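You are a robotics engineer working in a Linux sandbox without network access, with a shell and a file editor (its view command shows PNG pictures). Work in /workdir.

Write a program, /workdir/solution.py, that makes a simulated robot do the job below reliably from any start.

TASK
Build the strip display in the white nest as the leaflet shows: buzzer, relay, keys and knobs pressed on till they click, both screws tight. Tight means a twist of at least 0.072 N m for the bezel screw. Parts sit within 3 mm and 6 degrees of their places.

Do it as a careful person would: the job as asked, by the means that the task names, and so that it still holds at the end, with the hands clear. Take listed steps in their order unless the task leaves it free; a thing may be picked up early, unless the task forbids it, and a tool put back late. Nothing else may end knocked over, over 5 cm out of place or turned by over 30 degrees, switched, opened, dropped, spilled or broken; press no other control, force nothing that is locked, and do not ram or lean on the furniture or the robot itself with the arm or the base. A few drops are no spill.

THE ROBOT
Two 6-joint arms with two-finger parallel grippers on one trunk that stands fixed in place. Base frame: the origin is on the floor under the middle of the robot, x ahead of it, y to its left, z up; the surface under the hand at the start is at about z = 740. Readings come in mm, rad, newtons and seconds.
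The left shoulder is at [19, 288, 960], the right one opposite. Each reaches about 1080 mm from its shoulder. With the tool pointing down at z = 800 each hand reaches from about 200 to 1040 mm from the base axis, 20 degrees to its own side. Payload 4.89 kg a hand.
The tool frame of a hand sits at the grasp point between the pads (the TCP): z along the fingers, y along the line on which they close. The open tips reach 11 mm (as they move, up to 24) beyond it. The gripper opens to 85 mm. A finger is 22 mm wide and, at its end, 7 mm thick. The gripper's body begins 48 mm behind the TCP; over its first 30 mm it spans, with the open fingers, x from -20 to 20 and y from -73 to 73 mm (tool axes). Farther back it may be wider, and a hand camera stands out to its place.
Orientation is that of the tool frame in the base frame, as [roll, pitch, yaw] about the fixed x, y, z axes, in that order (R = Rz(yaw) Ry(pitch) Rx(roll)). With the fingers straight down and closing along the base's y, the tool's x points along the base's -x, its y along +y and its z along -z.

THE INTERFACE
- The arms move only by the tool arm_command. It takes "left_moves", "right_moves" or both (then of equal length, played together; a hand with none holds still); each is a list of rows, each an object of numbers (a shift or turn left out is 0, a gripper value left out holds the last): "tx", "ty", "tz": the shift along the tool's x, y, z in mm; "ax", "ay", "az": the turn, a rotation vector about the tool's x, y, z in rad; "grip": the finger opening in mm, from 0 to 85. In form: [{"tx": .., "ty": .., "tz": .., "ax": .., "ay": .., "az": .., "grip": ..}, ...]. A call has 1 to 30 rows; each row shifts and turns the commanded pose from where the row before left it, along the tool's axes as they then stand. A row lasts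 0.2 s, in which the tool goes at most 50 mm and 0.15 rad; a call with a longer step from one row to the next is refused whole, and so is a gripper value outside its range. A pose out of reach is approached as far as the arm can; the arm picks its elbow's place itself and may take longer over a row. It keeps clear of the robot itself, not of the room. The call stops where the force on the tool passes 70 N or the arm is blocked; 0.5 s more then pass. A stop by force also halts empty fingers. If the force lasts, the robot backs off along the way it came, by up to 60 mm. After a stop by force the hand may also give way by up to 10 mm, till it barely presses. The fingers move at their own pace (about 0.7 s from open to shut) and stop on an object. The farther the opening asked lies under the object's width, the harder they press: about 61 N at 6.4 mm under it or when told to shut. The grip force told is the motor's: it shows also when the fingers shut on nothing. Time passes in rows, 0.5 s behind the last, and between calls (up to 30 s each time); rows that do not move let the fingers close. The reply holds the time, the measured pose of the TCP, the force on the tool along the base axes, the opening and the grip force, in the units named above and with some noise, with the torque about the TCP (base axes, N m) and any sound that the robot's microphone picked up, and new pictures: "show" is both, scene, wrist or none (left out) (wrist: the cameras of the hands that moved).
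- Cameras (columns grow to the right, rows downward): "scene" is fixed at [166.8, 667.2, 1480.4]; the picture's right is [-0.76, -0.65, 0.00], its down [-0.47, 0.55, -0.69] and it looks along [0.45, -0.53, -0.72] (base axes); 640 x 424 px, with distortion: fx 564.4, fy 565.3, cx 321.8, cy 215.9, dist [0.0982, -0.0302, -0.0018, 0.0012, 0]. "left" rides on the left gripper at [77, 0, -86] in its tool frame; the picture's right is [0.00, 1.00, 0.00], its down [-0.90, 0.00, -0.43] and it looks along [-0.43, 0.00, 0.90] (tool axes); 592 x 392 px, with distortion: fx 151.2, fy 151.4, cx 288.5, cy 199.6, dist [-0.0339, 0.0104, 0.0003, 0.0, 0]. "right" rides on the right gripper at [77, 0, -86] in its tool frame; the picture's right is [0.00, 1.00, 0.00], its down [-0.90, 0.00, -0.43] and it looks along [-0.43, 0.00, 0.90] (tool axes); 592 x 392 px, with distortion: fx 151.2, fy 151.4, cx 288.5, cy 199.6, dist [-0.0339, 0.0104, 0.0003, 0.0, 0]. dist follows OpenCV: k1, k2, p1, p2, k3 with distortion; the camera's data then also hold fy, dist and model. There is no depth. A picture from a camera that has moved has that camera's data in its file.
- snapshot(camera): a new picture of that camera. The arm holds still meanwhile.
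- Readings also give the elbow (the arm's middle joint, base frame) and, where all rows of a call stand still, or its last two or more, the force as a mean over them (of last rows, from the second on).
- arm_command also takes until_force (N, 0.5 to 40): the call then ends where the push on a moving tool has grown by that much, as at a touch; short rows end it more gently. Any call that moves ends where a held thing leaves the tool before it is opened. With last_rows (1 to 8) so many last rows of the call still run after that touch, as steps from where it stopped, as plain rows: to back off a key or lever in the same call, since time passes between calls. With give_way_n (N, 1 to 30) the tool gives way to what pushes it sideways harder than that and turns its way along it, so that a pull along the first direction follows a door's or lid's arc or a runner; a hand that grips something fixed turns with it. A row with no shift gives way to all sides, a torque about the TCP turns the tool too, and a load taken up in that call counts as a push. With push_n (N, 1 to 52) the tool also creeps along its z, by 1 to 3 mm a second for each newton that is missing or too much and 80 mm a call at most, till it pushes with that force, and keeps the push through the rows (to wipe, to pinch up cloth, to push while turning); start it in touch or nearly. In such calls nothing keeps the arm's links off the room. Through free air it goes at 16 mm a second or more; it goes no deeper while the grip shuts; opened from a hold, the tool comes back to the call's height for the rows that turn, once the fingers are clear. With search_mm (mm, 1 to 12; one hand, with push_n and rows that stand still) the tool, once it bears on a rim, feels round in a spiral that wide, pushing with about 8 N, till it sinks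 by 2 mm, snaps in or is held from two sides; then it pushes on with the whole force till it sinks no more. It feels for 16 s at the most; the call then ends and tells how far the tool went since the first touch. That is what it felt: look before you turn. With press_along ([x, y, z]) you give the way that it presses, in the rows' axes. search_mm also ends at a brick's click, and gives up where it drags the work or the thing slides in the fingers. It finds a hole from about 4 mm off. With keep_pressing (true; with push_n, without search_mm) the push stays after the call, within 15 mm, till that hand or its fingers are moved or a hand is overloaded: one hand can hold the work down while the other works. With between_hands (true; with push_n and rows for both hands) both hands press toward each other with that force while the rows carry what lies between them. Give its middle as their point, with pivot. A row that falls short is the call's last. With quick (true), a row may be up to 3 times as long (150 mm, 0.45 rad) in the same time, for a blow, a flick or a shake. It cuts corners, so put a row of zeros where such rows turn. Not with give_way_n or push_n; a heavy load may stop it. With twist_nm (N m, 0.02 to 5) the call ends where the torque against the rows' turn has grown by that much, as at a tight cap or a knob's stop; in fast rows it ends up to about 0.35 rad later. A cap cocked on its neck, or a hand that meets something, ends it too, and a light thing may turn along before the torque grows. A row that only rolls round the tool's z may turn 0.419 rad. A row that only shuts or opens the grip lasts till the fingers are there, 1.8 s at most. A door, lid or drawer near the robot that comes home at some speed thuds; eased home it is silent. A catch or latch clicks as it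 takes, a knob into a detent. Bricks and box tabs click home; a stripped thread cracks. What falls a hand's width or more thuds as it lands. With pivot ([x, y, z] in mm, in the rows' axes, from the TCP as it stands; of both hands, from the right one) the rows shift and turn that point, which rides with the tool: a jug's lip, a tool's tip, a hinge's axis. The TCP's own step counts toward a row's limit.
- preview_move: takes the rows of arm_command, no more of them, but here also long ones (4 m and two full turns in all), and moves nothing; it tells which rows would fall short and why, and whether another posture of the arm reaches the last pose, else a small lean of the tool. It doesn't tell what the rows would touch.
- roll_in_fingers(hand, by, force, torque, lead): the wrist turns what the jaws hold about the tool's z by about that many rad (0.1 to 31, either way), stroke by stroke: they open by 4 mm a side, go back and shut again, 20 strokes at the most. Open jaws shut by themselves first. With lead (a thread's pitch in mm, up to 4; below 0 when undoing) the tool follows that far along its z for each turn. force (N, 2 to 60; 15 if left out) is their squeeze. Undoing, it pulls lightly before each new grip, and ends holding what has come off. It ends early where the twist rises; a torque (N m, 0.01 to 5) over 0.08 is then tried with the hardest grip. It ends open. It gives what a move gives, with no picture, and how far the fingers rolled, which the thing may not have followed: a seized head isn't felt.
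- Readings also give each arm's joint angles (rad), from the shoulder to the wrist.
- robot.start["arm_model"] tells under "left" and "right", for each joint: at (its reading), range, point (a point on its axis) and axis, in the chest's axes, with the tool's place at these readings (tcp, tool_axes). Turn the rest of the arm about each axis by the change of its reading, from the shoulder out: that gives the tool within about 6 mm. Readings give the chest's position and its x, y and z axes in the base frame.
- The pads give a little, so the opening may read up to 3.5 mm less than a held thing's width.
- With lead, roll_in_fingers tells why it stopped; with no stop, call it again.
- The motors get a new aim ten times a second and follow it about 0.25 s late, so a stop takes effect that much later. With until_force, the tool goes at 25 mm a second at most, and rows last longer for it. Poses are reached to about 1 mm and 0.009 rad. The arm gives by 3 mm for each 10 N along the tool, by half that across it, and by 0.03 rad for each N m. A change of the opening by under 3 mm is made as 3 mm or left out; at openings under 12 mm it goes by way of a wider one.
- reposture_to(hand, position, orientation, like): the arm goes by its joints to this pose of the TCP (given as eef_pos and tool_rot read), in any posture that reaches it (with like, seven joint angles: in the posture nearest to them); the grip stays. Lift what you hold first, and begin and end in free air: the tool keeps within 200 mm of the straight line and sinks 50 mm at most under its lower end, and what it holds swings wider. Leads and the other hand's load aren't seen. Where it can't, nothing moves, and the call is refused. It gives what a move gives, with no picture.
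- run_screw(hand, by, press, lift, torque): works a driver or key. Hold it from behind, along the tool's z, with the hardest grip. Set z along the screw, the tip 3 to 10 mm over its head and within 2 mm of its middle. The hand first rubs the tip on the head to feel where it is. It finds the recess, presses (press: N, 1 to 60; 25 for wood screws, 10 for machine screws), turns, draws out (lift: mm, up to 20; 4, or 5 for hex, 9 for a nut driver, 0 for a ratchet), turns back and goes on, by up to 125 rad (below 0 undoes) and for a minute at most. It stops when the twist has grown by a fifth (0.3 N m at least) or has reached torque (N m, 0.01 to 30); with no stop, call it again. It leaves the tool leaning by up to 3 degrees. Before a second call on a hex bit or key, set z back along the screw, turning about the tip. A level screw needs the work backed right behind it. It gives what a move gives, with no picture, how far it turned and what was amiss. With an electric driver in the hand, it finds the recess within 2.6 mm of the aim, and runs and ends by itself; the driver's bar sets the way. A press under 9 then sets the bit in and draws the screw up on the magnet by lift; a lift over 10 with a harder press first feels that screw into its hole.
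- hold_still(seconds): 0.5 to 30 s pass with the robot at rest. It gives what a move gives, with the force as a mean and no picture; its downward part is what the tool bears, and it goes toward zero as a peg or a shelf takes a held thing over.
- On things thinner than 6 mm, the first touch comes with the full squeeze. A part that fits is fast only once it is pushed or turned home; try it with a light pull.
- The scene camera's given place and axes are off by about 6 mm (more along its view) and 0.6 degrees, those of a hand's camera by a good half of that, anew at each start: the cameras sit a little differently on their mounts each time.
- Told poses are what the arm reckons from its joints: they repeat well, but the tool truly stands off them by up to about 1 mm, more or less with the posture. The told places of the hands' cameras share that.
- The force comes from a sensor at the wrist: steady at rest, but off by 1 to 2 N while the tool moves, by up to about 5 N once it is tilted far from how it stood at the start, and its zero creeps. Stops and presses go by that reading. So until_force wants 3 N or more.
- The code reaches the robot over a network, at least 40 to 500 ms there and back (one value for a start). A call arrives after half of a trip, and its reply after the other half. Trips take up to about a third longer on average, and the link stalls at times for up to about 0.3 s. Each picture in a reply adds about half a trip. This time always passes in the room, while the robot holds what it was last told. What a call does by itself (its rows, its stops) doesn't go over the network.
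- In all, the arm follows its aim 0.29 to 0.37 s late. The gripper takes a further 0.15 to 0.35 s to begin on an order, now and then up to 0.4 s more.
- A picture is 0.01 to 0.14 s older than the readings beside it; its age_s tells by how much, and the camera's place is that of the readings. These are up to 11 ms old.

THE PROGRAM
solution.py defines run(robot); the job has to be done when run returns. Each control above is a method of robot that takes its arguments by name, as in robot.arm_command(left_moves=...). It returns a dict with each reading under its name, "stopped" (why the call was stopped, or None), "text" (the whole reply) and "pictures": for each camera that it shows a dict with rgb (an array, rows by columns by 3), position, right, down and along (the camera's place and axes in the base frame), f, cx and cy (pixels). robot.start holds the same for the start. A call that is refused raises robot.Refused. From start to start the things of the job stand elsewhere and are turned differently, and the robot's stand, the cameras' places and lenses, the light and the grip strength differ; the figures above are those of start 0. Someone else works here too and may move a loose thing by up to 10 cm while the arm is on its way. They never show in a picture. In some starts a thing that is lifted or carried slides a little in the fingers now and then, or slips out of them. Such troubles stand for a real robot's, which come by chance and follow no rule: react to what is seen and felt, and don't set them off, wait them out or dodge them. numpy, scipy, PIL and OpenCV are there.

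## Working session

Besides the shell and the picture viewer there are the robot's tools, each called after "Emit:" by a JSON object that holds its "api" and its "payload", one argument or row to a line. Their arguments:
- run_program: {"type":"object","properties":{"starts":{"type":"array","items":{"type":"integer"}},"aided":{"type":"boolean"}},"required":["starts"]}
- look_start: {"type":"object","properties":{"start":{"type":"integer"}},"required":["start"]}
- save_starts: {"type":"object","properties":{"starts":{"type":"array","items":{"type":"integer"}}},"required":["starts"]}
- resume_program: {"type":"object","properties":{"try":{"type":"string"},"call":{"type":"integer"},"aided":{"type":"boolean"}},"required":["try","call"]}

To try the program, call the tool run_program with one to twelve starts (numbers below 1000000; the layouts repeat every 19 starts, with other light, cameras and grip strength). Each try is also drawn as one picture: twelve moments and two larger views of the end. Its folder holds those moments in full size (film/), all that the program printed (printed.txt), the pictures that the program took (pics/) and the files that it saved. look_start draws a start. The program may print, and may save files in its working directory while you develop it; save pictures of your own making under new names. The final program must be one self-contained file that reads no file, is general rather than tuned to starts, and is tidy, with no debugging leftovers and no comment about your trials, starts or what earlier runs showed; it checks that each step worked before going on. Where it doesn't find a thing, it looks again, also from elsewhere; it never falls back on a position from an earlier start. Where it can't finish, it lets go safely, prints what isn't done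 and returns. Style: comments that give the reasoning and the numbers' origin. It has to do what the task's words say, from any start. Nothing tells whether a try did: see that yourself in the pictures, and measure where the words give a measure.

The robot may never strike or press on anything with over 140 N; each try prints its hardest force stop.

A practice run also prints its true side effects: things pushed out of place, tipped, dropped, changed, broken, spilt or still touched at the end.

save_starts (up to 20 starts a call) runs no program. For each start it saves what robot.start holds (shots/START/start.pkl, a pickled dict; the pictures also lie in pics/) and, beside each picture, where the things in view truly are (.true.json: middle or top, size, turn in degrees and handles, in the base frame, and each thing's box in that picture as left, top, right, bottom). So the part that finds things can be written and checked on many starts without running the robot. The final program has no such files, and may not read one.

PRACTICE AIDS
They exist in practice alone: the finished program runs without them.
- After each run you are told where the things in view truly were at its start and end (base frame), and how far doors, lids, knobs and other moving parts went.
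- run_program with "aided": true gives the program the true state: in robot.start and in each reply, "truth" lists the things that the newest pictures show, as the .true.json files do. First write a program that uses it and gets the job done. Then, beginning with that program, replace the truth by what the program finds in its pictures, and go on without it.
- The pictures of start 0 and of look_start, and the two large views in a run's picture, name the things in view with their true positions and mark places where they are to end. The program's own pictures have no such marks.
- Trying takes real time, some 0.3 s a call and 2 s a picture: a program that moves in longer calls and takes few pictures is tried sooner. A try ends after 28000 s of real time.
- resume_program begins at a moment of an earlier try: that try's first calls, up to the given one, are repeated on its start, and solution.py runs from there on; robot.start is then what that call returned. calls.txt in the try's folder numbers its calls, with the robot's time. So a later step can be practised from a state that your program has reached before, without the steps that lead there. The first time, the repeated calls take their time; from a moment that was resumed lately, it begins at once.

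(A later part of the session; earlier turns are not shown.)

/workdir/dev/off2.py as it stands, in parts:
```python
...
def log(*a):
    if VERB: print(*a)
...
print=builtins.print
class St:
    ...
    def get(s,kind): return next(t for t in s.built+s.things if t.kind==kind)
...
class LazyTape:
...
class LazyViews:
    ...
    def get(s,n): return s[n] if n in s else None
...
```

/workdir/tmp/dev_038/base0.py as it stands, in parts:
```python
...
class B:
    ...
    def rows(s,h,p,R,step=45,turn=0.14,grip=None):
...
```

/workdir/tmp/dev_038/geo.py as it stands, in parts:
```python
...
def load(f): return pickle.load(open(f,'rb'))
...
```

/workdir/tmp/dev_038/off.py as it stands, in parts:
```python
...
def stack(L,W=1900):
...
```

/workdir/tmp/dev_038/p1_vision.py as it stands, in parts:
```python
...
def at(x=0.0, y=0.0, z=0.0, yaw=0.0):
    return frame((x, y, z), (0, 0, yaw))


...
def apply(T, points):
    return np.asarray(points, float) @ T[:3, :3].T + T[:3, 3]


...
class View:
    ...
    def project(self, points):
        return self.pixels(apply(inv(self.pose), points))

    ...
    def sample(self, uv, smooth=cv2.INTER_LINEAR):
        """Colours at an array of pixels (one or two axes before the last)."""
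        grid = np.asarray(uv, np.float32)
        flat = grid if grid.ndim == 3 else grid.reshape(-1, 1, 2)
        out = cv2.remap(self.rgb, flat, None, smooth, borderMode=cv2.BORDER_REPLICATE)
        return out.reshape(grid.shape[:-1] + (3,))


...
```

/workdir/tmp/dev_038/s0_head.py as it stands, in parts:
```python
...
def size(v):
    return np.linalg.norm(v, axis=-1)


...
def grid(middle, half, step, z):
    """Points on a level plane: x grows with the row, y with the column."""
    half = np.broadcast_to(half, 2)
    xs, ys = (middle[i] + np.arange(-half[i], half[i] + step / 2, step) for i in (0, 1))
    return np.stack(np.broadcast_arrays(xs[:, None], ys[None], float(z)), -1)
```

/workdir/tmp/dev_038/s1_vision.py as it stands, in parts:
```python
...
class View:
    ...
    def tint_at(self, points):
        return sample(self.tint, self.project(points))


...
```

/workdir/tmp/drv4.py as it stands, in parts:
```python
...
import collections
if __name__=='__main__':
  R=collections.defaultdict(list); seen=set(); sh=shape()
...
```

```bash
cd /workdir && grep -h "left the fingers\|has slid" runs/03[0-8]_*/printed.txt runs/03[0-8]_*/log.txt 2>/dev/null | sort | uniq -c; ls runs | wc -l; cat tmp/ff.py; cat tmp/inj.py; cat dev/off2.py; cat mk2.sh
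```

```text
      2 #104 Again, since the housing has slid in the fingers.
      2 #177 Again, since the white key has left the fingers.
      2 #181 Again, since the white key has left the fingers.
      2 #182 Again, since the blue key has left the fingers.
      2 #196 Again, since the blue key has left the fingers.
      2 #196 Again, since the white key has left the fingers.
      2 #257 Again, since the bezel has left the fingers.
      2 #281 Again, since the screw has left the fingers.
      2 #318 Again, since the screw has left the fingers.
      2 #336 Again, since the screen has left the fingers.
      2 #39 Again, since a part has left the fingers.
      2 #39 Again, since the housing has slid in the fingers.
      4 #53 Again, since the board has left the fingers.
      2 #53 Again, since the housing has slid in the fingers.
      2 #56 Again, since the board has left the fingers.
      2 #67 Again, since the housing has slid in the fingers.
      2 #81 Again, since the housing has slid in the fingers.
      2 #93 Again, since the housing has left the fingers.
      2 #97 Again, since the relay has left the fingers.
107
exec(open('/workdir/dev/off2.py').read())
VERB=False; SC=[]
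from multiprocessing import Pool
def one(e):
    run,kind,vs,t=e; s=St(run,vs[0]); known=[x for x in s.large+s.small+s.built if x.kind!=kind]; t0=time.time()
    th=find_fallen(Thing(kind,at(t['centre'][0]+25,t['centre'][1]-30,790,np.radians(t['yaw']+15))),[s.views[k] for k in vs],known)
    head='%s %s %d truth %s yaw %d tilt %d'%(run[:3]+run[9:],kind,vs[0],list(map(int,t['centre'])),t['yaw'],t['tilt'])
    if th is None: return head+'   NONE %.2f'%SC[-1],True
    e=th.middle-t['centre']; dy=np.degrees(wrap(heading(th.pose[:3,0])-np.radians(t['yaw']),PI if kind=='screen' else 2*PI)); dt=np.degrees(np.arccos(min(1,th.pose[2,2])))-t['tilt']
    bad=size(e)>3 or abs(dy)>3 or abs(dt)>5
    return head+'  err %s yaw %.0f tilt %.0f  %.0fs sc %.2f %s'%(e.round(1),dy,dt,time.time()-t0,SC[-1],'BAD'*int(bad)),bad or t['tilt']>3
E=sum((pickle.load(open(f,'rb')) for f in sorted(glob.glob('/workdir/tmp/falls_*.pkl'))),[])
if len(sys.argv)>1: E=[e for e in E if e[3]['tilt']>2 or e[3]['foot_top_z'][0]>742]
with Pool(2) as p: R=p.map(one,E,1)
for l,show in R:
    if show: print(l)
print(len(R),'cases',sum('BAD' in l or 'NONE' in l for l,_ in R),'bad')
"inj.py GLOB: outcome of each injected drop"
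import sys,glob,re
tot=0
for d in sorted(glob.glob('/workdir/runs/'+sys.argv[1])):
    cur=None; out=[]
    for l in open(d+'/log.txt'):
        n,_,t=l.strip().partition(' ')
        if t.startswith('INJECT') or 'has left the fingers' in t:
            if cur: out.append(cur)
            cur=[n+' '+(t[7:].split(' [')[0] if t.startswith('INJ') else 'REAL '+t[17:-22])]; tot+=1
        elif t.startswith('STEP'):
            if cur: out.append(cur)
            cur=None
        elif 'on purpose' in t: pass
        elif t.startswith(('Again','SKIP','Stopped','drag','stray')) or t.strip().startswith(('drag',)):
            s=n+' '+t.replace('Again, since ','').strip()[:46]
            if cur is None: cur=['(none)']
            if len(cur)>1 and cur[-1].split(' ',1)[1].rstrip('+')==s.split(' ',1)[1]: cur[-1]+='+'
            else: cur.append(s)
    if cur: out.append(cur)
    print(d.split('/')[-1],'clean:',[c[0].split(' ',1)[1] for c in out if len(c)==1])
    for c in out:
        if len(c)>1: print('    ',' | '.join(c)[:420])
print(tot,'drops')
"offline helpers for the real program"
import pickle,glob,sys,os,json,time
for f in sorted(glob.glob('/workdir/dev/s[0-9]*.py')): exec(compile(open(f).read(),f,'exec'))
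exec(open('/workdir/dev/dbg.py').read())
VERB=True
def log(*a):
    if VERB: print(*a)
_s=open('/workdir/dev/off.py').read()
exec(_s[_s.index('def stack'):_s.index('def ortho')]); exec(_s[_s.index('def truth_of'):])
if 'TOLD_MOUNT' not in globals(): TOLD_MOUNT = np.array([[0, -0.9024, -0.431, 76.8], [1, 0, 0, 0], [0, -0.431, 0.9024, -86.3], [0, 0, 0, 1]])
class FakeArm:
    def __init__(s,side): s.side=side; s.mount=TOLD_MOUNT.copy(); s.offset=np.zeros(3)
def tapeviews(run,arms=None):
    arms=arms or {s:FakeArm(s) for s in ('left','right')}; out={}
    for n,e in enumerate(read_tape(os.path.basename(glob.glob('/workdir/runs/'+run)[0]))):
        if isinstance(e[2],str): continue
        r=unpack(e[2])
        for side,p in r['pictures'].items():
            if side=='scene' or n==0: continue
            u,_,vt=np.linalg.svd(np.array([p['right'],p['down'],p['along']],float).T); T=np.eye(4); T[:3,:3]=u@vt@TOLD_MOUNT[:3,:3].T; T[:3,3]=r[side+'_eef_pos']
            out[n]=View(p,arms[side],T,r[side+'_finger_gap'])
    return out
def survey_views(s): return list(tapeviews('02[34]_start%d'%s).values())
def draw(view,things,s=2,roi=None,covers=()):
    roi=roi or (0,0,592,392); im=cv2.resize(view.rgb[roi[1]:roi[3],roi[0]:roi[2],::-1].astype(np.uint8),None,fx=s,fy=s,interpolation=cv2.INTER_CUBIC); C=inv(view.pose)
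    for t in things:
        uv=seen_edges(view,t.shape,C@t.pose,[(view.hand,inv(view.arm.mount))]+[(c.shape,C@c.pose) for c in covers if c is not t])[2]
        for p in (uv-roi[:2]+.5)*s-.5: cv2.circle(im,(int(round(p[0]*16)),int(round(p[1]*16))),12,(255,0,255),-1,cv2.LINE_AA,4)
    return im
print=builtins.print

class St:
    "state of a run just before call n's reply was used; s.view = that call's picture"
    cache={}
    def __init__(s,run,n):
        run=os.path.basename(glob.glob('/workdir/runs/'+run)[0])
        if run not in St.cache:
            S={}
            with open('/workdir/runs/%s/state.pkl'%run,'rb') as f:
                try:
                    while True: k,v=pickle.load(f); S[k]=v
                except EOFError: pass
            arms={k:FakeArm(k) for k in ('left','right')}
            for k,a in arms.items(): a.mount,a.offset=S[max(S)]['arms'][k][:2]
            St.cache[run]=S,tapeviews(run,arms),arms
        S,s.views,s.arms=St.cache[run]; d=S[max(k for k in S if k<=n)]; s.outline=d['outline']; s.view=s.views.get(n)
        s.large,s.small,s.built=([Thing(*t) for t in d[g]] for g in ('large','small','built')); s.load=None
        if s.view:
            _,_,kind,s.hold=d['arms'][s.view.arm.side]
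            if kind: s.load=Thing(kind,s.view.tool@s.hold)
        s.things=s.large+s.small+s.built+([s.load] if s.load else [])
    def get(s,kind): return next(t for t in s.built+s.things if t.kind==kind)
def ortho(view,T,w,h,s):
    a=(np.arange(int(w*s))+.5)/s-w/2; b=h/2-(np.arange(int(h*s))+.5)/s
    P=np.stack(np.broadcast_arrays(a[None],b[:,None],0.),-1)
    return np.clip(sample(view.rgb,view.project(apply(T,P)),cv2.INTER_CUBIC),0,255)[...,::-1].astype(np.uint8).copy()
exec(_s[_s.index('def bundle'):_s.index('def getview')])
exec(open('/workdir/tmp/recal.py').read())
def job_at(run,n):
    "a Job with the state at call n (no robot)"
    s=St(run,n); run=os.path.basename(glob.glob('/workdir/runs/'+run)[0]); T=read_tape(run)
    class Rb: start=unpack(T[0][2])
    J=Job(Rb); R=J.room; R.outline,R.large,R.small,R.built=s.outline,s.large,s.small,s.built
    for a in J.arms:
        a.mount,a.offset=s.arms[a.side].mount,s.arms[a.side].offset; a.take(unpack(T[n][2])); a.aim=a.pose
    J.arm=max(J.arms,key=lambda a:size((a.pose-a.home)[:3,3])); return J,s
class LazyTape:
    def __init__(s,run):
        s.path='/workdir/runs/%s/tape.pkl'%run; ix='/workdir/tmp/ix_%s.pkl'%run
        if os.path.exists(ix): s.ix=pickle.load(open(ix,'rb')); return
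        s.ix=[]
        with open(s.path,'rb') as f:
            while True:
                p=f.tell()
                try: e=pickle.load(f)
                except (EOFError,pickle.UnpicklingError): break
                s.ix.append((p,[] if isinstance(e[2],str) else [k for k in e[2]['pictures'] if k!='scene']))
        pickle.dump(s.ix,open(ix,'wb'))
    def __len__(s): return len(s.ix)
    def __getitem__(s,n):
        with open(s.path,'rb') as f: f.seek(s.ix[n][0]); return pickle.load(f)
class LazyViews:
    def __init__(s,run,arms): s.T,s.arms,s.c=LazyTape(run),arms,{}
    def __iter__(s): return iter(n for n,e in enumerate(s.T.ix) if e[1] and n)
    def __contains__(s,n): return 0<n<len(s.T) and bool(s.T.ix[n][1])
    def get(s,n): return s[n] if n in s else None
    def values(s): return [s[n] for n in s]
    def __getitem__(s,n):
        if n not in s.c:
            if len(s.c)>12: s.c.pop(next(iter(s.c)))
            r=unpack(s.T[n][2]); side=s.T.ix[n][1][0]; p=r['pictures'][side]
            u,_,vt=np.linalg.svd(np.array([p['right'],p['down'],p['along']],float).T); T=np.eye(4); T[:3,:3]=u@vt@TOLD_MOUNT[:3,:3].T; T[:3,3]=r[side+'_eef_pos']
            s.c[n]=View(p,s.arms[side],T,r[side+'_finger_gap'])
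        return s.c[n]
def tapeviews(run,arms=None): return LazyViews(os.path.basename(glob.glob('/workdir/runs/'+run)[0]),arms or {s:FakeArm(s) for s in ('left','right')})
read_tape=LazyTape
def truth_at(run,n,word):
    T=LazyTape(os.path.basename(glob.glob('/workdir/runs/'+run)[0])); return [t for t in T[n][2].get('truth') or [] if word in str(t.get('name'))]
#!/bin/bash
# usage: ./mk2.sh [extra dev files]  -> solution.py with logging and tape;  FINAL=1 ./mk2.sh -> clean file
cd /workdir/dev
if [ -n "$FINAL" ]; then cat s[0-9]_*.py | grep -vE '^\s*log\(' > ../solution.py; exit; fi
cat s[0-9]_*.py > ../solution.py; printf '\n\n' >> ../solution.py; cat dbg.py "$@" >> ../solution.py
if [ -n "$R" ]; then A="'${R%:*}',${R#*:}"; else A="None"; fi
printf '\nlog=say\n_run=run\ndef run(robot): _run(Tape(robot,%s))\n' "$A" >> ../solution.py
```

```bash
cd /workdir && python3 tmp/inj.py '039_*' | cut -c1-220 | head -120
```

```text
039_start0 clean: ['housing', 'housing', 'board', 'board', 'buzzer', 'REAL buzzer', 'REAL buzzer', 'blue key', 'blue key', 'spacer', 'spacer', 'REAL screen', 'bezel']
     #119 buzzer | #127 drag buzzer [691.11  13.84 754.5 ] [1. 0. 0.]  | #128 the buzzer couldn't be gripped where it was. | #135 the fingers didn't shut on the buzzer. | #167 the fingers met something beside the buzzer.
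     #262 REAL buzzer | #262 SKIP buzzer it went wrong ten times
     #533 screen | #540 drag screen [559.51 -13.   747.75] [-0.71 -0.7 | #541 the screen couldn't be gripped where it was.
     #562 screen | #616 no screen is found on the table. | #639 drag screen [565.77  16.95 763.46] [-0.97  0.2 | #640 the screen couldn't be gripped where it was.
     (none) | #704 the screw doesn't sit as it should. | #714 the fingers didn't shut on the screw.+++++++ | #784 stopped in row 1 (right hand): the held thing  | #784 Stopped, since it went wrong ten times. Not do | #79
039_start1 clean: ['housing', 'buzzer', 'red key', 'white key', 'white key', 'screen', 'bezel', 'screw']
     #293 spacer | #299 drag spacer [538.88 181.25 775.71] [1. 0. 0.]  | #300 the spacer couldn't be gripped where it was. | #306 drag spacer [539.84 180.92 775.88] [1. 0. 0.]  | #307 the spacer couldn't be gripped where
     #414 screen | #421 the fingers met something beside the screen.+++++++ | #455 SKIP screen it went wrong ten times
     #513 screw | #522 the screw couldn't be gripped where it was.++ | #532 the fingers met something beside the screw. | #573 the screw couldn't be gripped where it was.+++ | #648 Stopped, since it went wrong ten times.
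039_start2 clean: ['housing', 'housing', 'relay', 'relay', 'red key', 'red key', 'blue key', 'blue key', 'screen', 'bezel']
     #299 white key | #306 the fingers met something beside the white key++++++++ | #358 SKIP white key it went wrong ten times
     #393 spacer | #410 the spacer doesn't go onto its seat.+
     #432 spacer | #450 the spacer doesn't go onto its seat.+++++ | #555 SKIP spacer it went wrong ten times
     #559 REAL spacer | #567 the fingers didn't shut on the spacer.++++++++ | #631 SKIP spacer it went wrong ten times
     #652 screen | #659 drag screen [562.52  12.89 747.75] [-1.  0.  0 | #660 the screen couldn't be gripped where it was.
     #705 bezel | #759 no bezel is found on the table.+++++++ | #1109 Stopped, since it went wrong ten times. Not do
039_start3 clean: ['housing', 'housing', 'board']
     #87 board | #96 the fingers didn't shut on the board.+++++++ | #145 Stopped, since it went wrong ten times. Not do
039_start4 clean: []
     (none) | #39 stopped in row 1 (left hand): the held thing l
     #62 housing | #99 the housing doesn't sit as it should. | #149 no housing is found on the table.++++++ | #276 Stopped, since it went wrong ten times. Not do
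039_start5 clean: ['board', 'buzzer', 'buzzer', 'relay', 'red key', 'red key', 'white key', 'REAL white key', 'spacer', 'REAL spacer', 'spacer', 'REAL screen', 'screen', 'bezel', 'bezel', 'screw']
     #65 board | #82 the board doesn't sit as it should.+++
     #225 relay | #253 the relay doesn't go onto its seat.
     #589 REAL spacer | #690 the spacer didn't come to lie as it should.
     #733 screen | #740 the fingers met something beside the screen. | #744 drag screen [556.73 116.47 747.75] [-0.97  0.2 | #745 the screen couldn't be gripped where it was.
039_start6 clean: ['housing', 'housing', 'board', 'board', 'buzzer', 'blue key', 'blue key', 'white key', 'white key', 'spacer', 'spacer', 'screw', 'screw', 'knob']
     #112 buzzer | #132 the fingers didn't shut on the buzzer.
     #685 knob | #693 the fingers didn't shut on the knob.+
039_start7 clean: ['board', 'white key', 'white key', 'spacer', 'screen', 'bezel', 'screw', 'REAL screw']
     #256 spacer | #262 the fingers met something beside the spacer.
     #404 screw | #413 the fingers didn't shut on the screw.
95 drops
```

```bash
cd /workdir && cat > tmp/strays.py <<'E'
exec(open('/workdir/dev/off2.py').read())
import re
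VERB=False
out=[]
for d in sorted(glob.glob('/workdir/runs/039_*'))+sorted(glob.glob('/workdir/runs/04*_*')):
    run=os.path.basename(d)
    if len(sys.argv)>1 and not run.startswith(sys.argv[1]): continue
    L=[l.strip() for l in open(d+'/log.txt')]
    kind=None; last=None
    for i,l in enumerate(L):
        n,_,t=l.partition(' '); t=t.strip()
        if t.startswith('STEP'): kind=t[9:].split(' at ')[0]
        if t.startswith('stray') and t.count('[')==1:
            n=int(n[1:]); seed=np.array([float(x) for x in t[t.index('[')+1:t.index(']')].split()])
            nxt=L[i+1].partition(' ')[2].strip()
            tr=[]
            for m in (n,n-1): tr+=[x for x in LazyTape(run)[m][2].get('truth') or [] if kind.split()[-1] in x['name'] and (kind.split()[0] in x['name'] or kind.split()[-1]!='key')]
            tr=min(tr,key=lambda x:size(np.array(x['centre'])-seed),default=None)
            print(run[4:],n,kind,t[5:].strip()[:40],'|',nxt[5:60] if nxt.startswith('stray') else '-','|',tr and (np.round(tr['centre']).tolist(),round(tr['yaw']),round(tr['tilt'])))
E
python3 tmp/strays.py 2>&1 | cut -c1-200 | head -90
```

```text
start0 122 buzzer [690.69  13.95 755.01] 0.471059181862320 | - | ([692.0, 14.0, 747.0], 33, 90)
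start0 235 buzzer [624.75 126.98 755.01] 0.070474635043891 | - | ([664.0, 515.0, 745.0], 165, 0)
start0 708 screw [622.71  56.98 785.01] 0.388005671208957 |  [623.21  49.78 787.97] [0.26 0.95 0.16] | ([636.0, 111.0, 790.0], -78, 37)
start0 717 screw [621.71  55.98 785.01] 0.387095270931917 |  [623.18  45.65 792.34] [0.26 0.95 0.16] | ([636.0, 111.0, 790.0], -77, 39)
start0 725 screw [621.71  55.98 785.01] 0.387121673291099 |  [622.42  47.43 790.08] [0.26 0.95 0.16] | ([636.0, 111.0, 790.0], -77, 39)
start0 733 screw [621.71  55.98 785.01] 0.395426136785614 |  [622.97  45.6  792.37] [0.26 0.95 0.16] | ([636.0, 111.0, 790.0], -76, 39)
start0 742 screw [621.71  55.98 785.01] 0.400387148518674 |  [622.44  45.57 789.73] [0.26 0.95 0.16] | ([636.0, 111.0, 790.0], -76, 39)
start0 752 screw [621.71  55.98 785.01] 0.396321864750506 |  [621.93  47.35 790.25] [0.26 0.95 0.16] | ([636.0, 111.0, 790.0], -76, 39)
start0 762 screw [621.71  55.98 785.01] 0.402340964178260 |  [622.2   46.85 791.08] [0.26 0.95 0.16] | ([636.0, 111.0, 790.0], -76, 40)
start0 771 screw [621.71  56.98 785.01] 0.384677529663550 |  [622.31  46.82 791.22] [0.26 0.95 0.16] | ([636.0, 111.0, 790.0], -76, 40)
start0 780 screw [621.71  55.98 785.01] 0.381241505244489 |  [622.16  46.9  791.02] [0.26 0.95 0.16] | ([636.0, 111.0, 790.0], -76, 40)
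start0 787 screw [622.71  55.98 785.01] 0.390843975901980 |  [623.03  46.6  789.98] [0.26 0.95 0.16] | ([637.0, 111.0, 790.0], -76, 40)
start0 795 screw [623.71  55.98 785.01] 0.387508657450627 |  [623.67  49.41 788.11] [0.26 0.95 0.16] | ([637.0, 111.0, 790.0], -76, 40)
start0 803 screw [621.71  55.98 785.01] 0.379992299997383 |  [622.12  45.93 791.76] [0.26 0.95 0.16] | ([636.0, 112.0, 790.0], -76, 40)
start0 811 screw [621.71  56.98 785.01] 0.383793969650282 |  [621.35  49.55 788.34] [0.26 0.95 0.16] | ([636.0, 112.0, 790.0], -76, 40)
start0 819 screw [621.71  55.98 785.01] 0.394283697005834 |  [622.8   47.48 790.54] [0.26 0.95 0.16] | ([636.0, 112.0, 790.0], -76, 40)
start0 827 screw [622.71  55.98 785.01] 0.398286990263574 |  [622.83  47.02 790.8 ] [0.26 0.95 0.16] | ([636.0, 112.0, 790.0], -76, 40)
start0 837 screw [622.71  55.98 785.01] 0.385232691754306 |  [622.72  49.63 787.88] [0.26 0.95 0.16] | ([637.0, 112.0, 790.0], -76, 40)
start0 846 screw [622.71  55.98 785.01] 0.387345585825700 |  [623.83  45.37 792.69] [0.26 0.95 0.16] | ([637.0, 112.0, 790.0], -76, 40)
start0 855 screw [622.71  56.98 785.01] 0.371276200299810 |  [622.85  47.62 789.98] [0.26 0.95 0.16] | ([637.0, 112.0, 790.0], -76, 40)
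start0 864 screw [622.71  55.98 785.01] 0.374025478835407 |  [622.93  49.45 788.4 ] [0.26 0.95 0.16] | ([637.0, 112.0, 790.0], -76, 40)
start1 80 buzzer [500.87  98.2  755.  ] 0.485348050475155 |  [500.85  97.94 756.55] [0. 0. 1.] | ([500.0, 97.0, 757.0], -4, 0)
start1 296 spacer [538.83 181.22 767.  ] 0.494408067070316 |  [538.88 181.25 769.71] [0. 1. 0.] | ([539.0, 180.0, 768.0], -84, 180)
start1 303 spacer [539.83 181.22 767.  ] 0.495121649753493 |  [539.84 180.92 769.88] [0. 1. 0.] | ([539.0, 180.0, 768.0], -85, 180)
start1 310 spacer [539.83 181.22 767.  ] 0.494066749598853 |  [539.9  180.91 769.7 ] [0. 1. 0.] | ([539.0, 180.0, 768.0], -84, 180)
start1 317 spacer [539.83 181.22 767.  ] 0.494491525436001 |  [539.74 179.82 771.55] [0. 1. 0.] | ([539.0, 181.0, 768.0], -84, 180)
start1 324 spacer [539.83 181.22 767.  ] 0.494700744746523 |  [539.82 180.78 771.01] [0. 1. 0.] | ([539.0, 181.0, 768.0], -84, 180)
start1 331 spacer [539.83 181.22 767.  ] 0.494640268678197 |  [539.81 180.99 770.23] [0. 1. 0.] | ([539.0, 181.0, 768.0], -84, 180)
start1 338 spacer [544.83 183.22 770.  ] 0.491972168586570 |  [545.12 179.87 775.24] [0.5  0.87 0.  ] | ([546.0, 182.0, 771.0], -79, 134)
start1 346 spacer [548.83 188.22 767.  ] 0.490072164243823 |  [549.07 184.8  772.75] [0.87 0.5  0.  ] | ([550.0, 187.0, 768.0], -58, 90)
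start1 354 spacer [548.83 187.22 767.  ] 0.485283007789868 |  [549.33 183.03 773.31] [0.71 0.71 0.  ] | ([550.0, 185.0, 768.0], -45, 90)
start1 495 screw [482.84 176.19 755.  ] 0.355905144609132 | - | ([479.0, 181.0, 743.0], 176, 81)
start1 516 screw [490.88  80.19 755.  ] 0.365242285685905 | - | ([484.0, 77.0, 753.0], -63, 57)
start2 303 white key [632.44 -37.97 767.  ] 0.493874687470207 |  [628.6  -38.18 772.48] [0.97 0.26 0.  ] | ([628.0, -37.0, 768.0], -75, 90)
start2 309 white key [632.44 -37.97 767.  ] 0.494476145348363 |  [628.7  -38.53 772.12] [0.97 0.26 0.  ] | ([628.0, -37.0, 768.0], -75, 90)
start2 315 white key [632.44 -37.97 767.  ] 0.494801518261881 |  [628.75 -38.42 771.55] [0.97 0.26 0.  ] | ([628.0, -37.0, 768.0], -75, 90)
start2 321 white key [632.44 -37.97 767.  ] 0.494974778916980 |  [628.85 -38.23 772.63] [0.97 0.26 0.  ] | ([628.0, -37.0, 768.0], -75, 90)
start2 329 white key [632.44 -37.97 767.  ] 0.494906798612254 |  [628.72 -38.21 771.88] [0.97 0.26 0.  ] | ([628.0, -37.0, 768.0], -75, 90)
start2 335 white key [632.44 -37.97 767.  ] 0.494817289602890 |  [628.87 -37.55 773.27] [0.97 0.26 0.  ] | ([628.0, -37.0, 768.0], -75, 90)
start2 341 white key [632.44 -37.97 767.  ] 0.494823971882804 |  [628.82 -38.81 771.55] [0.97 0.26 0.  ] | ([628.0, -37.0, 768.0], -75, 90)
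start2 349 white key [632.44 -37.97 767.  ] 0.494546728237611 |  [628.52 -38.2  772.19] [0.97 0.26 0.  ] | ([628.0, -37.0, 768.0], -75, 90)
start2 355 white key [632.44 -37.97 767.  ] 0.494958791293361 |  [629.01 -38.38 772.59] [0.97 0.26 0.  ] | ([628.0, -37.0, 768.0], -75, 90)
start2 562 spacer [691.45 -29.04 797.  ] 0.498732981907146 |  [681.62 -21.21 817.47] [-0.26  0.97  0.  ] | ([692.0, 29.0, 746.0], -123, 90)
start2 570 spacer [691.45 -30.04 797.  ] 0.498505809088944 |  [680.   -21.46 818.25] [0. 1. 0.] | ([692.0, 29.0, 746.0], -123, 90)
start2 578 spacer [691.53  34.96 797.  ] 0.498331360311085 |  [679.13  28.61 818.25] [-0.26  0.97  0.  ] | ([692.0, 29.0, 746.0], -123, 90)
start2 586 spacer [691.45 -29.04 797.  ] 0.498684362880984 |  [679.94 -22.69 817.08] [0.26 0.97 0.  ] | ([692.0, 29.0, 746.0], -123, 90)
start2 594 spacer [691.45 -29.04 797.  ] 0.498488569985021 |  [680.56 -27.53 809.99] [0.26 0.97 0.  ] | ([692.0, 29.0, 746.0], -123, 90)
start2 602 spacer [691.45 -29.04 797.  ] 0.498639555289161 |  [678.97 -23.18 818.65] [0.26 0.97 0.  ] | ([692.0, 29.0, 746.0], -123, 90)
start2 610 spacer [691.45 -29.04 797.  ] 0.498637914555314 |  [679.28 -23.13 818.14] [0. 1. 0.] | ([692.0, 29.0, 746.0], -123, 90)
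start2 618 spacer [691.45 -30.04 797.  ] 0.498741641572084 |  [678.87 -23.72 817.85] [0.26 0.97 0.  ] | ([692.0, 29.0, 746.0], -123, 90)
start2 626 spacer [691.45 -29.04 797.  ] 0.498757535875988 |  [679.67 -23.43 816.94] [0.26 0.97 0.  ] | ([692.0, 29.0, 746.0], -123, 90)
start6 331 white key [ 428.95 -124.51  755.  ] 0.152317651978 | - | ([417.0, -123.0, 746.0], -130, 90)
start6 688 knob [ 430.95 -128.51  797.  ] 0.343596944570 |  [ 432.52 -129.43  800.68] [-0.71  0.71  0.  ] | ([296.0, -45.0, 747.0], 64, 0)
start6 696 knob [ 430.95 -128.51  797.  ] 0.336356320469 |  [ 431.27 -129.77  800.29] [-0.71  0.71  0.  ] | ([296.0, -45.0, 747.0], 64, 0)
start7 196 white key [542.6 -27.  755. ] 0.11947031785524709 | - | ([387.0, -15.0, 746.0], -172, 90)
start7 259 spacer [542.72  21.   770.  ] 0.494722293953193 |  [541.19  17.4  775.48] [0.5  0.87 0.  ] | ([541.0, 21.0, 768.0], 73, 0)
start7 265 spacer [542.72  21.   770.  ] 0.494096752462846 |  [542.86  19.83 772.28] [0. 1. 0.] | ([541.0, 21.0, 768.0], 73, 0)
start7 408 screw [ 531.26 -161.97  791.  ] 0.262391663446 |  [ 527.53 -160.06  790.56] [ 0.7  -0.7   0.16] | ([526.0, -163.0, 788.0], -142, 81)
start7 416 screw [ 531.26 -162.97  791.  ] 0.262150919437 |  [ 527.   -159.51  791.41] [ 0.7  -0.7   0.16] | ([526.0, -162.0, 788.0], -140, 81)
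start7 424 screw [ 532.24 -169.97  782.  ] 0.235759930317 |  [ 529.03 -160.14  786.65] [ 0.49 -0.86  0.16] | ([528.0, -160.0, 788.0], -138, 81)
```

```bash
cd /workdir && cat > tmp/straycases.py <<'E'
"collects (kind, pairs, built, truth) of stray searches into tmp/strays_RUN.pkl"
exec(open('/workdir/dev/off2.py').read())
VERB=False
def cases(pat):
  for d in sorted(glob.glob('/workdir/runs/'+pat)):
    run=os.path.basename(d); L=[l.strip() for l in open(d+'/log.txt')]; kind=None; seen=[]; work=None; T=LazyTape(run)
    pics=[n for n,e in enumerate(T.ix) if e[1]]
    for i,l in enumerate(L):
        n,_,t=l.partition(' '); t=t.strip()
        if t.startswith('STEP'): kind=t[9:].split(' at ')[0]
        if t.startswith('check'): n=int(n[1:]); work=[p for p in pics if p<=n][-2:]
        if t.startswith('stray') and t.count('[')==1 and work:
            n=int(n[1:]); seed=np.array([float(x) for x in t[t.index('[')+1:t.index(']')].split()])
            now=[p for p in pics if p<=n][-2:]; tr=[]
            for m in now: tr+=[x for x in T[m][2].get('truth') or [] if kind.split()[-1] in x['name'] and (kind.split()[0] in x['name'] or kind.split()[-1]!='key')]
            s=St(run,n); seats=[b.middle for b in s.built if b.kind==kind]
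            tr=[x for x in tr if all(size(x['centre']-m)>4 for m in seats)]
            tr=min(tr,key=lambda x:size(np.array(x['centre'])-seed),default=None)
            key=(kind,work[0],tr and tuple(np.round(np.array(tr['centre'])/3)))
            if key in seen: continue
            seen.append(key); yield run,kind,work,now,tr
if __name__=='__main__':
    C=list(cases(sys.argv[1])); pickle.dump(C,open('/workdir/tmp/strays_%s.pkl'%sys.argv[1][:3],'wb'))
    for k,c in enumerate(C): print(k,*c[:4],c[4] and (np.round(c[4]['centre']),c[4]['yaw'],c[4]['tilt']))
E
python3 tmp/straycases.py '039_*' | cut -c1-150; python3 - <<'E'
import pickle
print(pickle.load(open('/workdir/tmp/strays_039.pkl','rb'))[0])
E
```

```text
0 039_start0 buzzer [111, 112] [121, 122] (array([692.,  14., 747.]), 33.0, 90)
1 039_start0 buzzer [111, 112] [234, 235] (array([664., 515., 745.]), 165.0, 0)
2 039_start0 screw [682, 683] [707, 708] (array([636., 111., 790.]), -78.0, 37)
3 039_start1 buzzer [69, 70] [79, 80] (array([500.,  97., 757.]), -4.0, 0)
4 039_start1 spacer [285, 286] [295, 296] (array([539., 180., 768.]), -84.0, 180)
5 039_start1 spacer [285, 286] [337, 338] (array([546., 182., 771.]), -79.0, 134)
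6 039_start1 spacer [285, 286] [345, 346] (array([550., 187., 768.]), -58.0, 90)
7 039_start1 screw [482, 483] [494, 495] (array([479., 181., 743.]), 176.0, 81)
8 039_start1 screw [482, 483] [515, 516] (array([484.,  77., 753.]), -63.0, 57)
9 039_start2 white key [277, 278] [302, 303] (array([628., -37., 768.]), -75.0, 90)
10 039_start2 spacer [385, 386] [561, 562] (array([692.,  29., 746.]), -123.0, 90)
11 039_start6 white key [269, 270] [330, 331] (array([ 417., -123.,  746.]), -130.0, 90)
12 039_start6 knob [633, 634] [687, 688] (array([296., -45., 747.]), 64.0, 0)
13 039_start7 white key [161, 162] [195, 196] (array([387., -15., 746.]), -172.0, 90)
14 039_start7 spacer [240, 241] [258, 259] (array([541.,  21., 768.]), 73.0, 0)
15 039_start7 screw [385, 386] [407, 408] (array([ 526., -163.,  788.]), -142.0, 81)
16 039_start7 screw [385, 386] [423, 424] (array([ 528., -160.,  788.]), -138.0, 81)
('039_start0', 'buzzer', [111, 112], [121, 122], {'name': 'round buzzer', 'centre': [692.0, 14.0, 747.0], 'size': [14.0, 14.0, 10.0], 'yaw': 33.0, 'tilt': 90, 'foot_top_z': [737.0, 757.0]})
```

```bash
cd /workdir && cat > tmp/sv.py <<'E'
exec(open('/workdir/dev/off2.py').read())
C=pickle.load(open('/workdir/tmp/strays_%s.pkl'%sys.argv[1],'rb')); rows=[]
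for k in map(int,sys.argv[2:]):
    run,kind,work,now,tr=C[k]; s=St(run,now[1]); row=[]
    for a,b in zip(work,now):
        A,B=s.views[a],s.views[b]; T=at(*tr['centre']); 
        P=apply(T,grid((0,0),24,.3,0))
        ia,ib=(np.clip(sample(v.rgb,v.project(P),cv2.INTER_CUBIC),0,255)[...,::-1].astype(np.uint8) for v in (A,B))
        d=B.tint_at(P)-A.tint_at(P)
        m=np.clip(np.stack([128+200*d[...,0]]*3,-1),0,255).astype(np.uint8); h=np.clip(np.stack([600*size(d[...,1:])]*3,-1),0,255).astype(np.uint8)
        row+=[ia,ib,m,h]
    rows.append(np.hstack(row))
cv2.imwrite('/workdir/tmp/o.png',np.vstack(rows))
E
rm -f tmp/o.png; python3 tmp/sv.py 039 3 4 6 9 14 15 8
```

```text
(no output)
```

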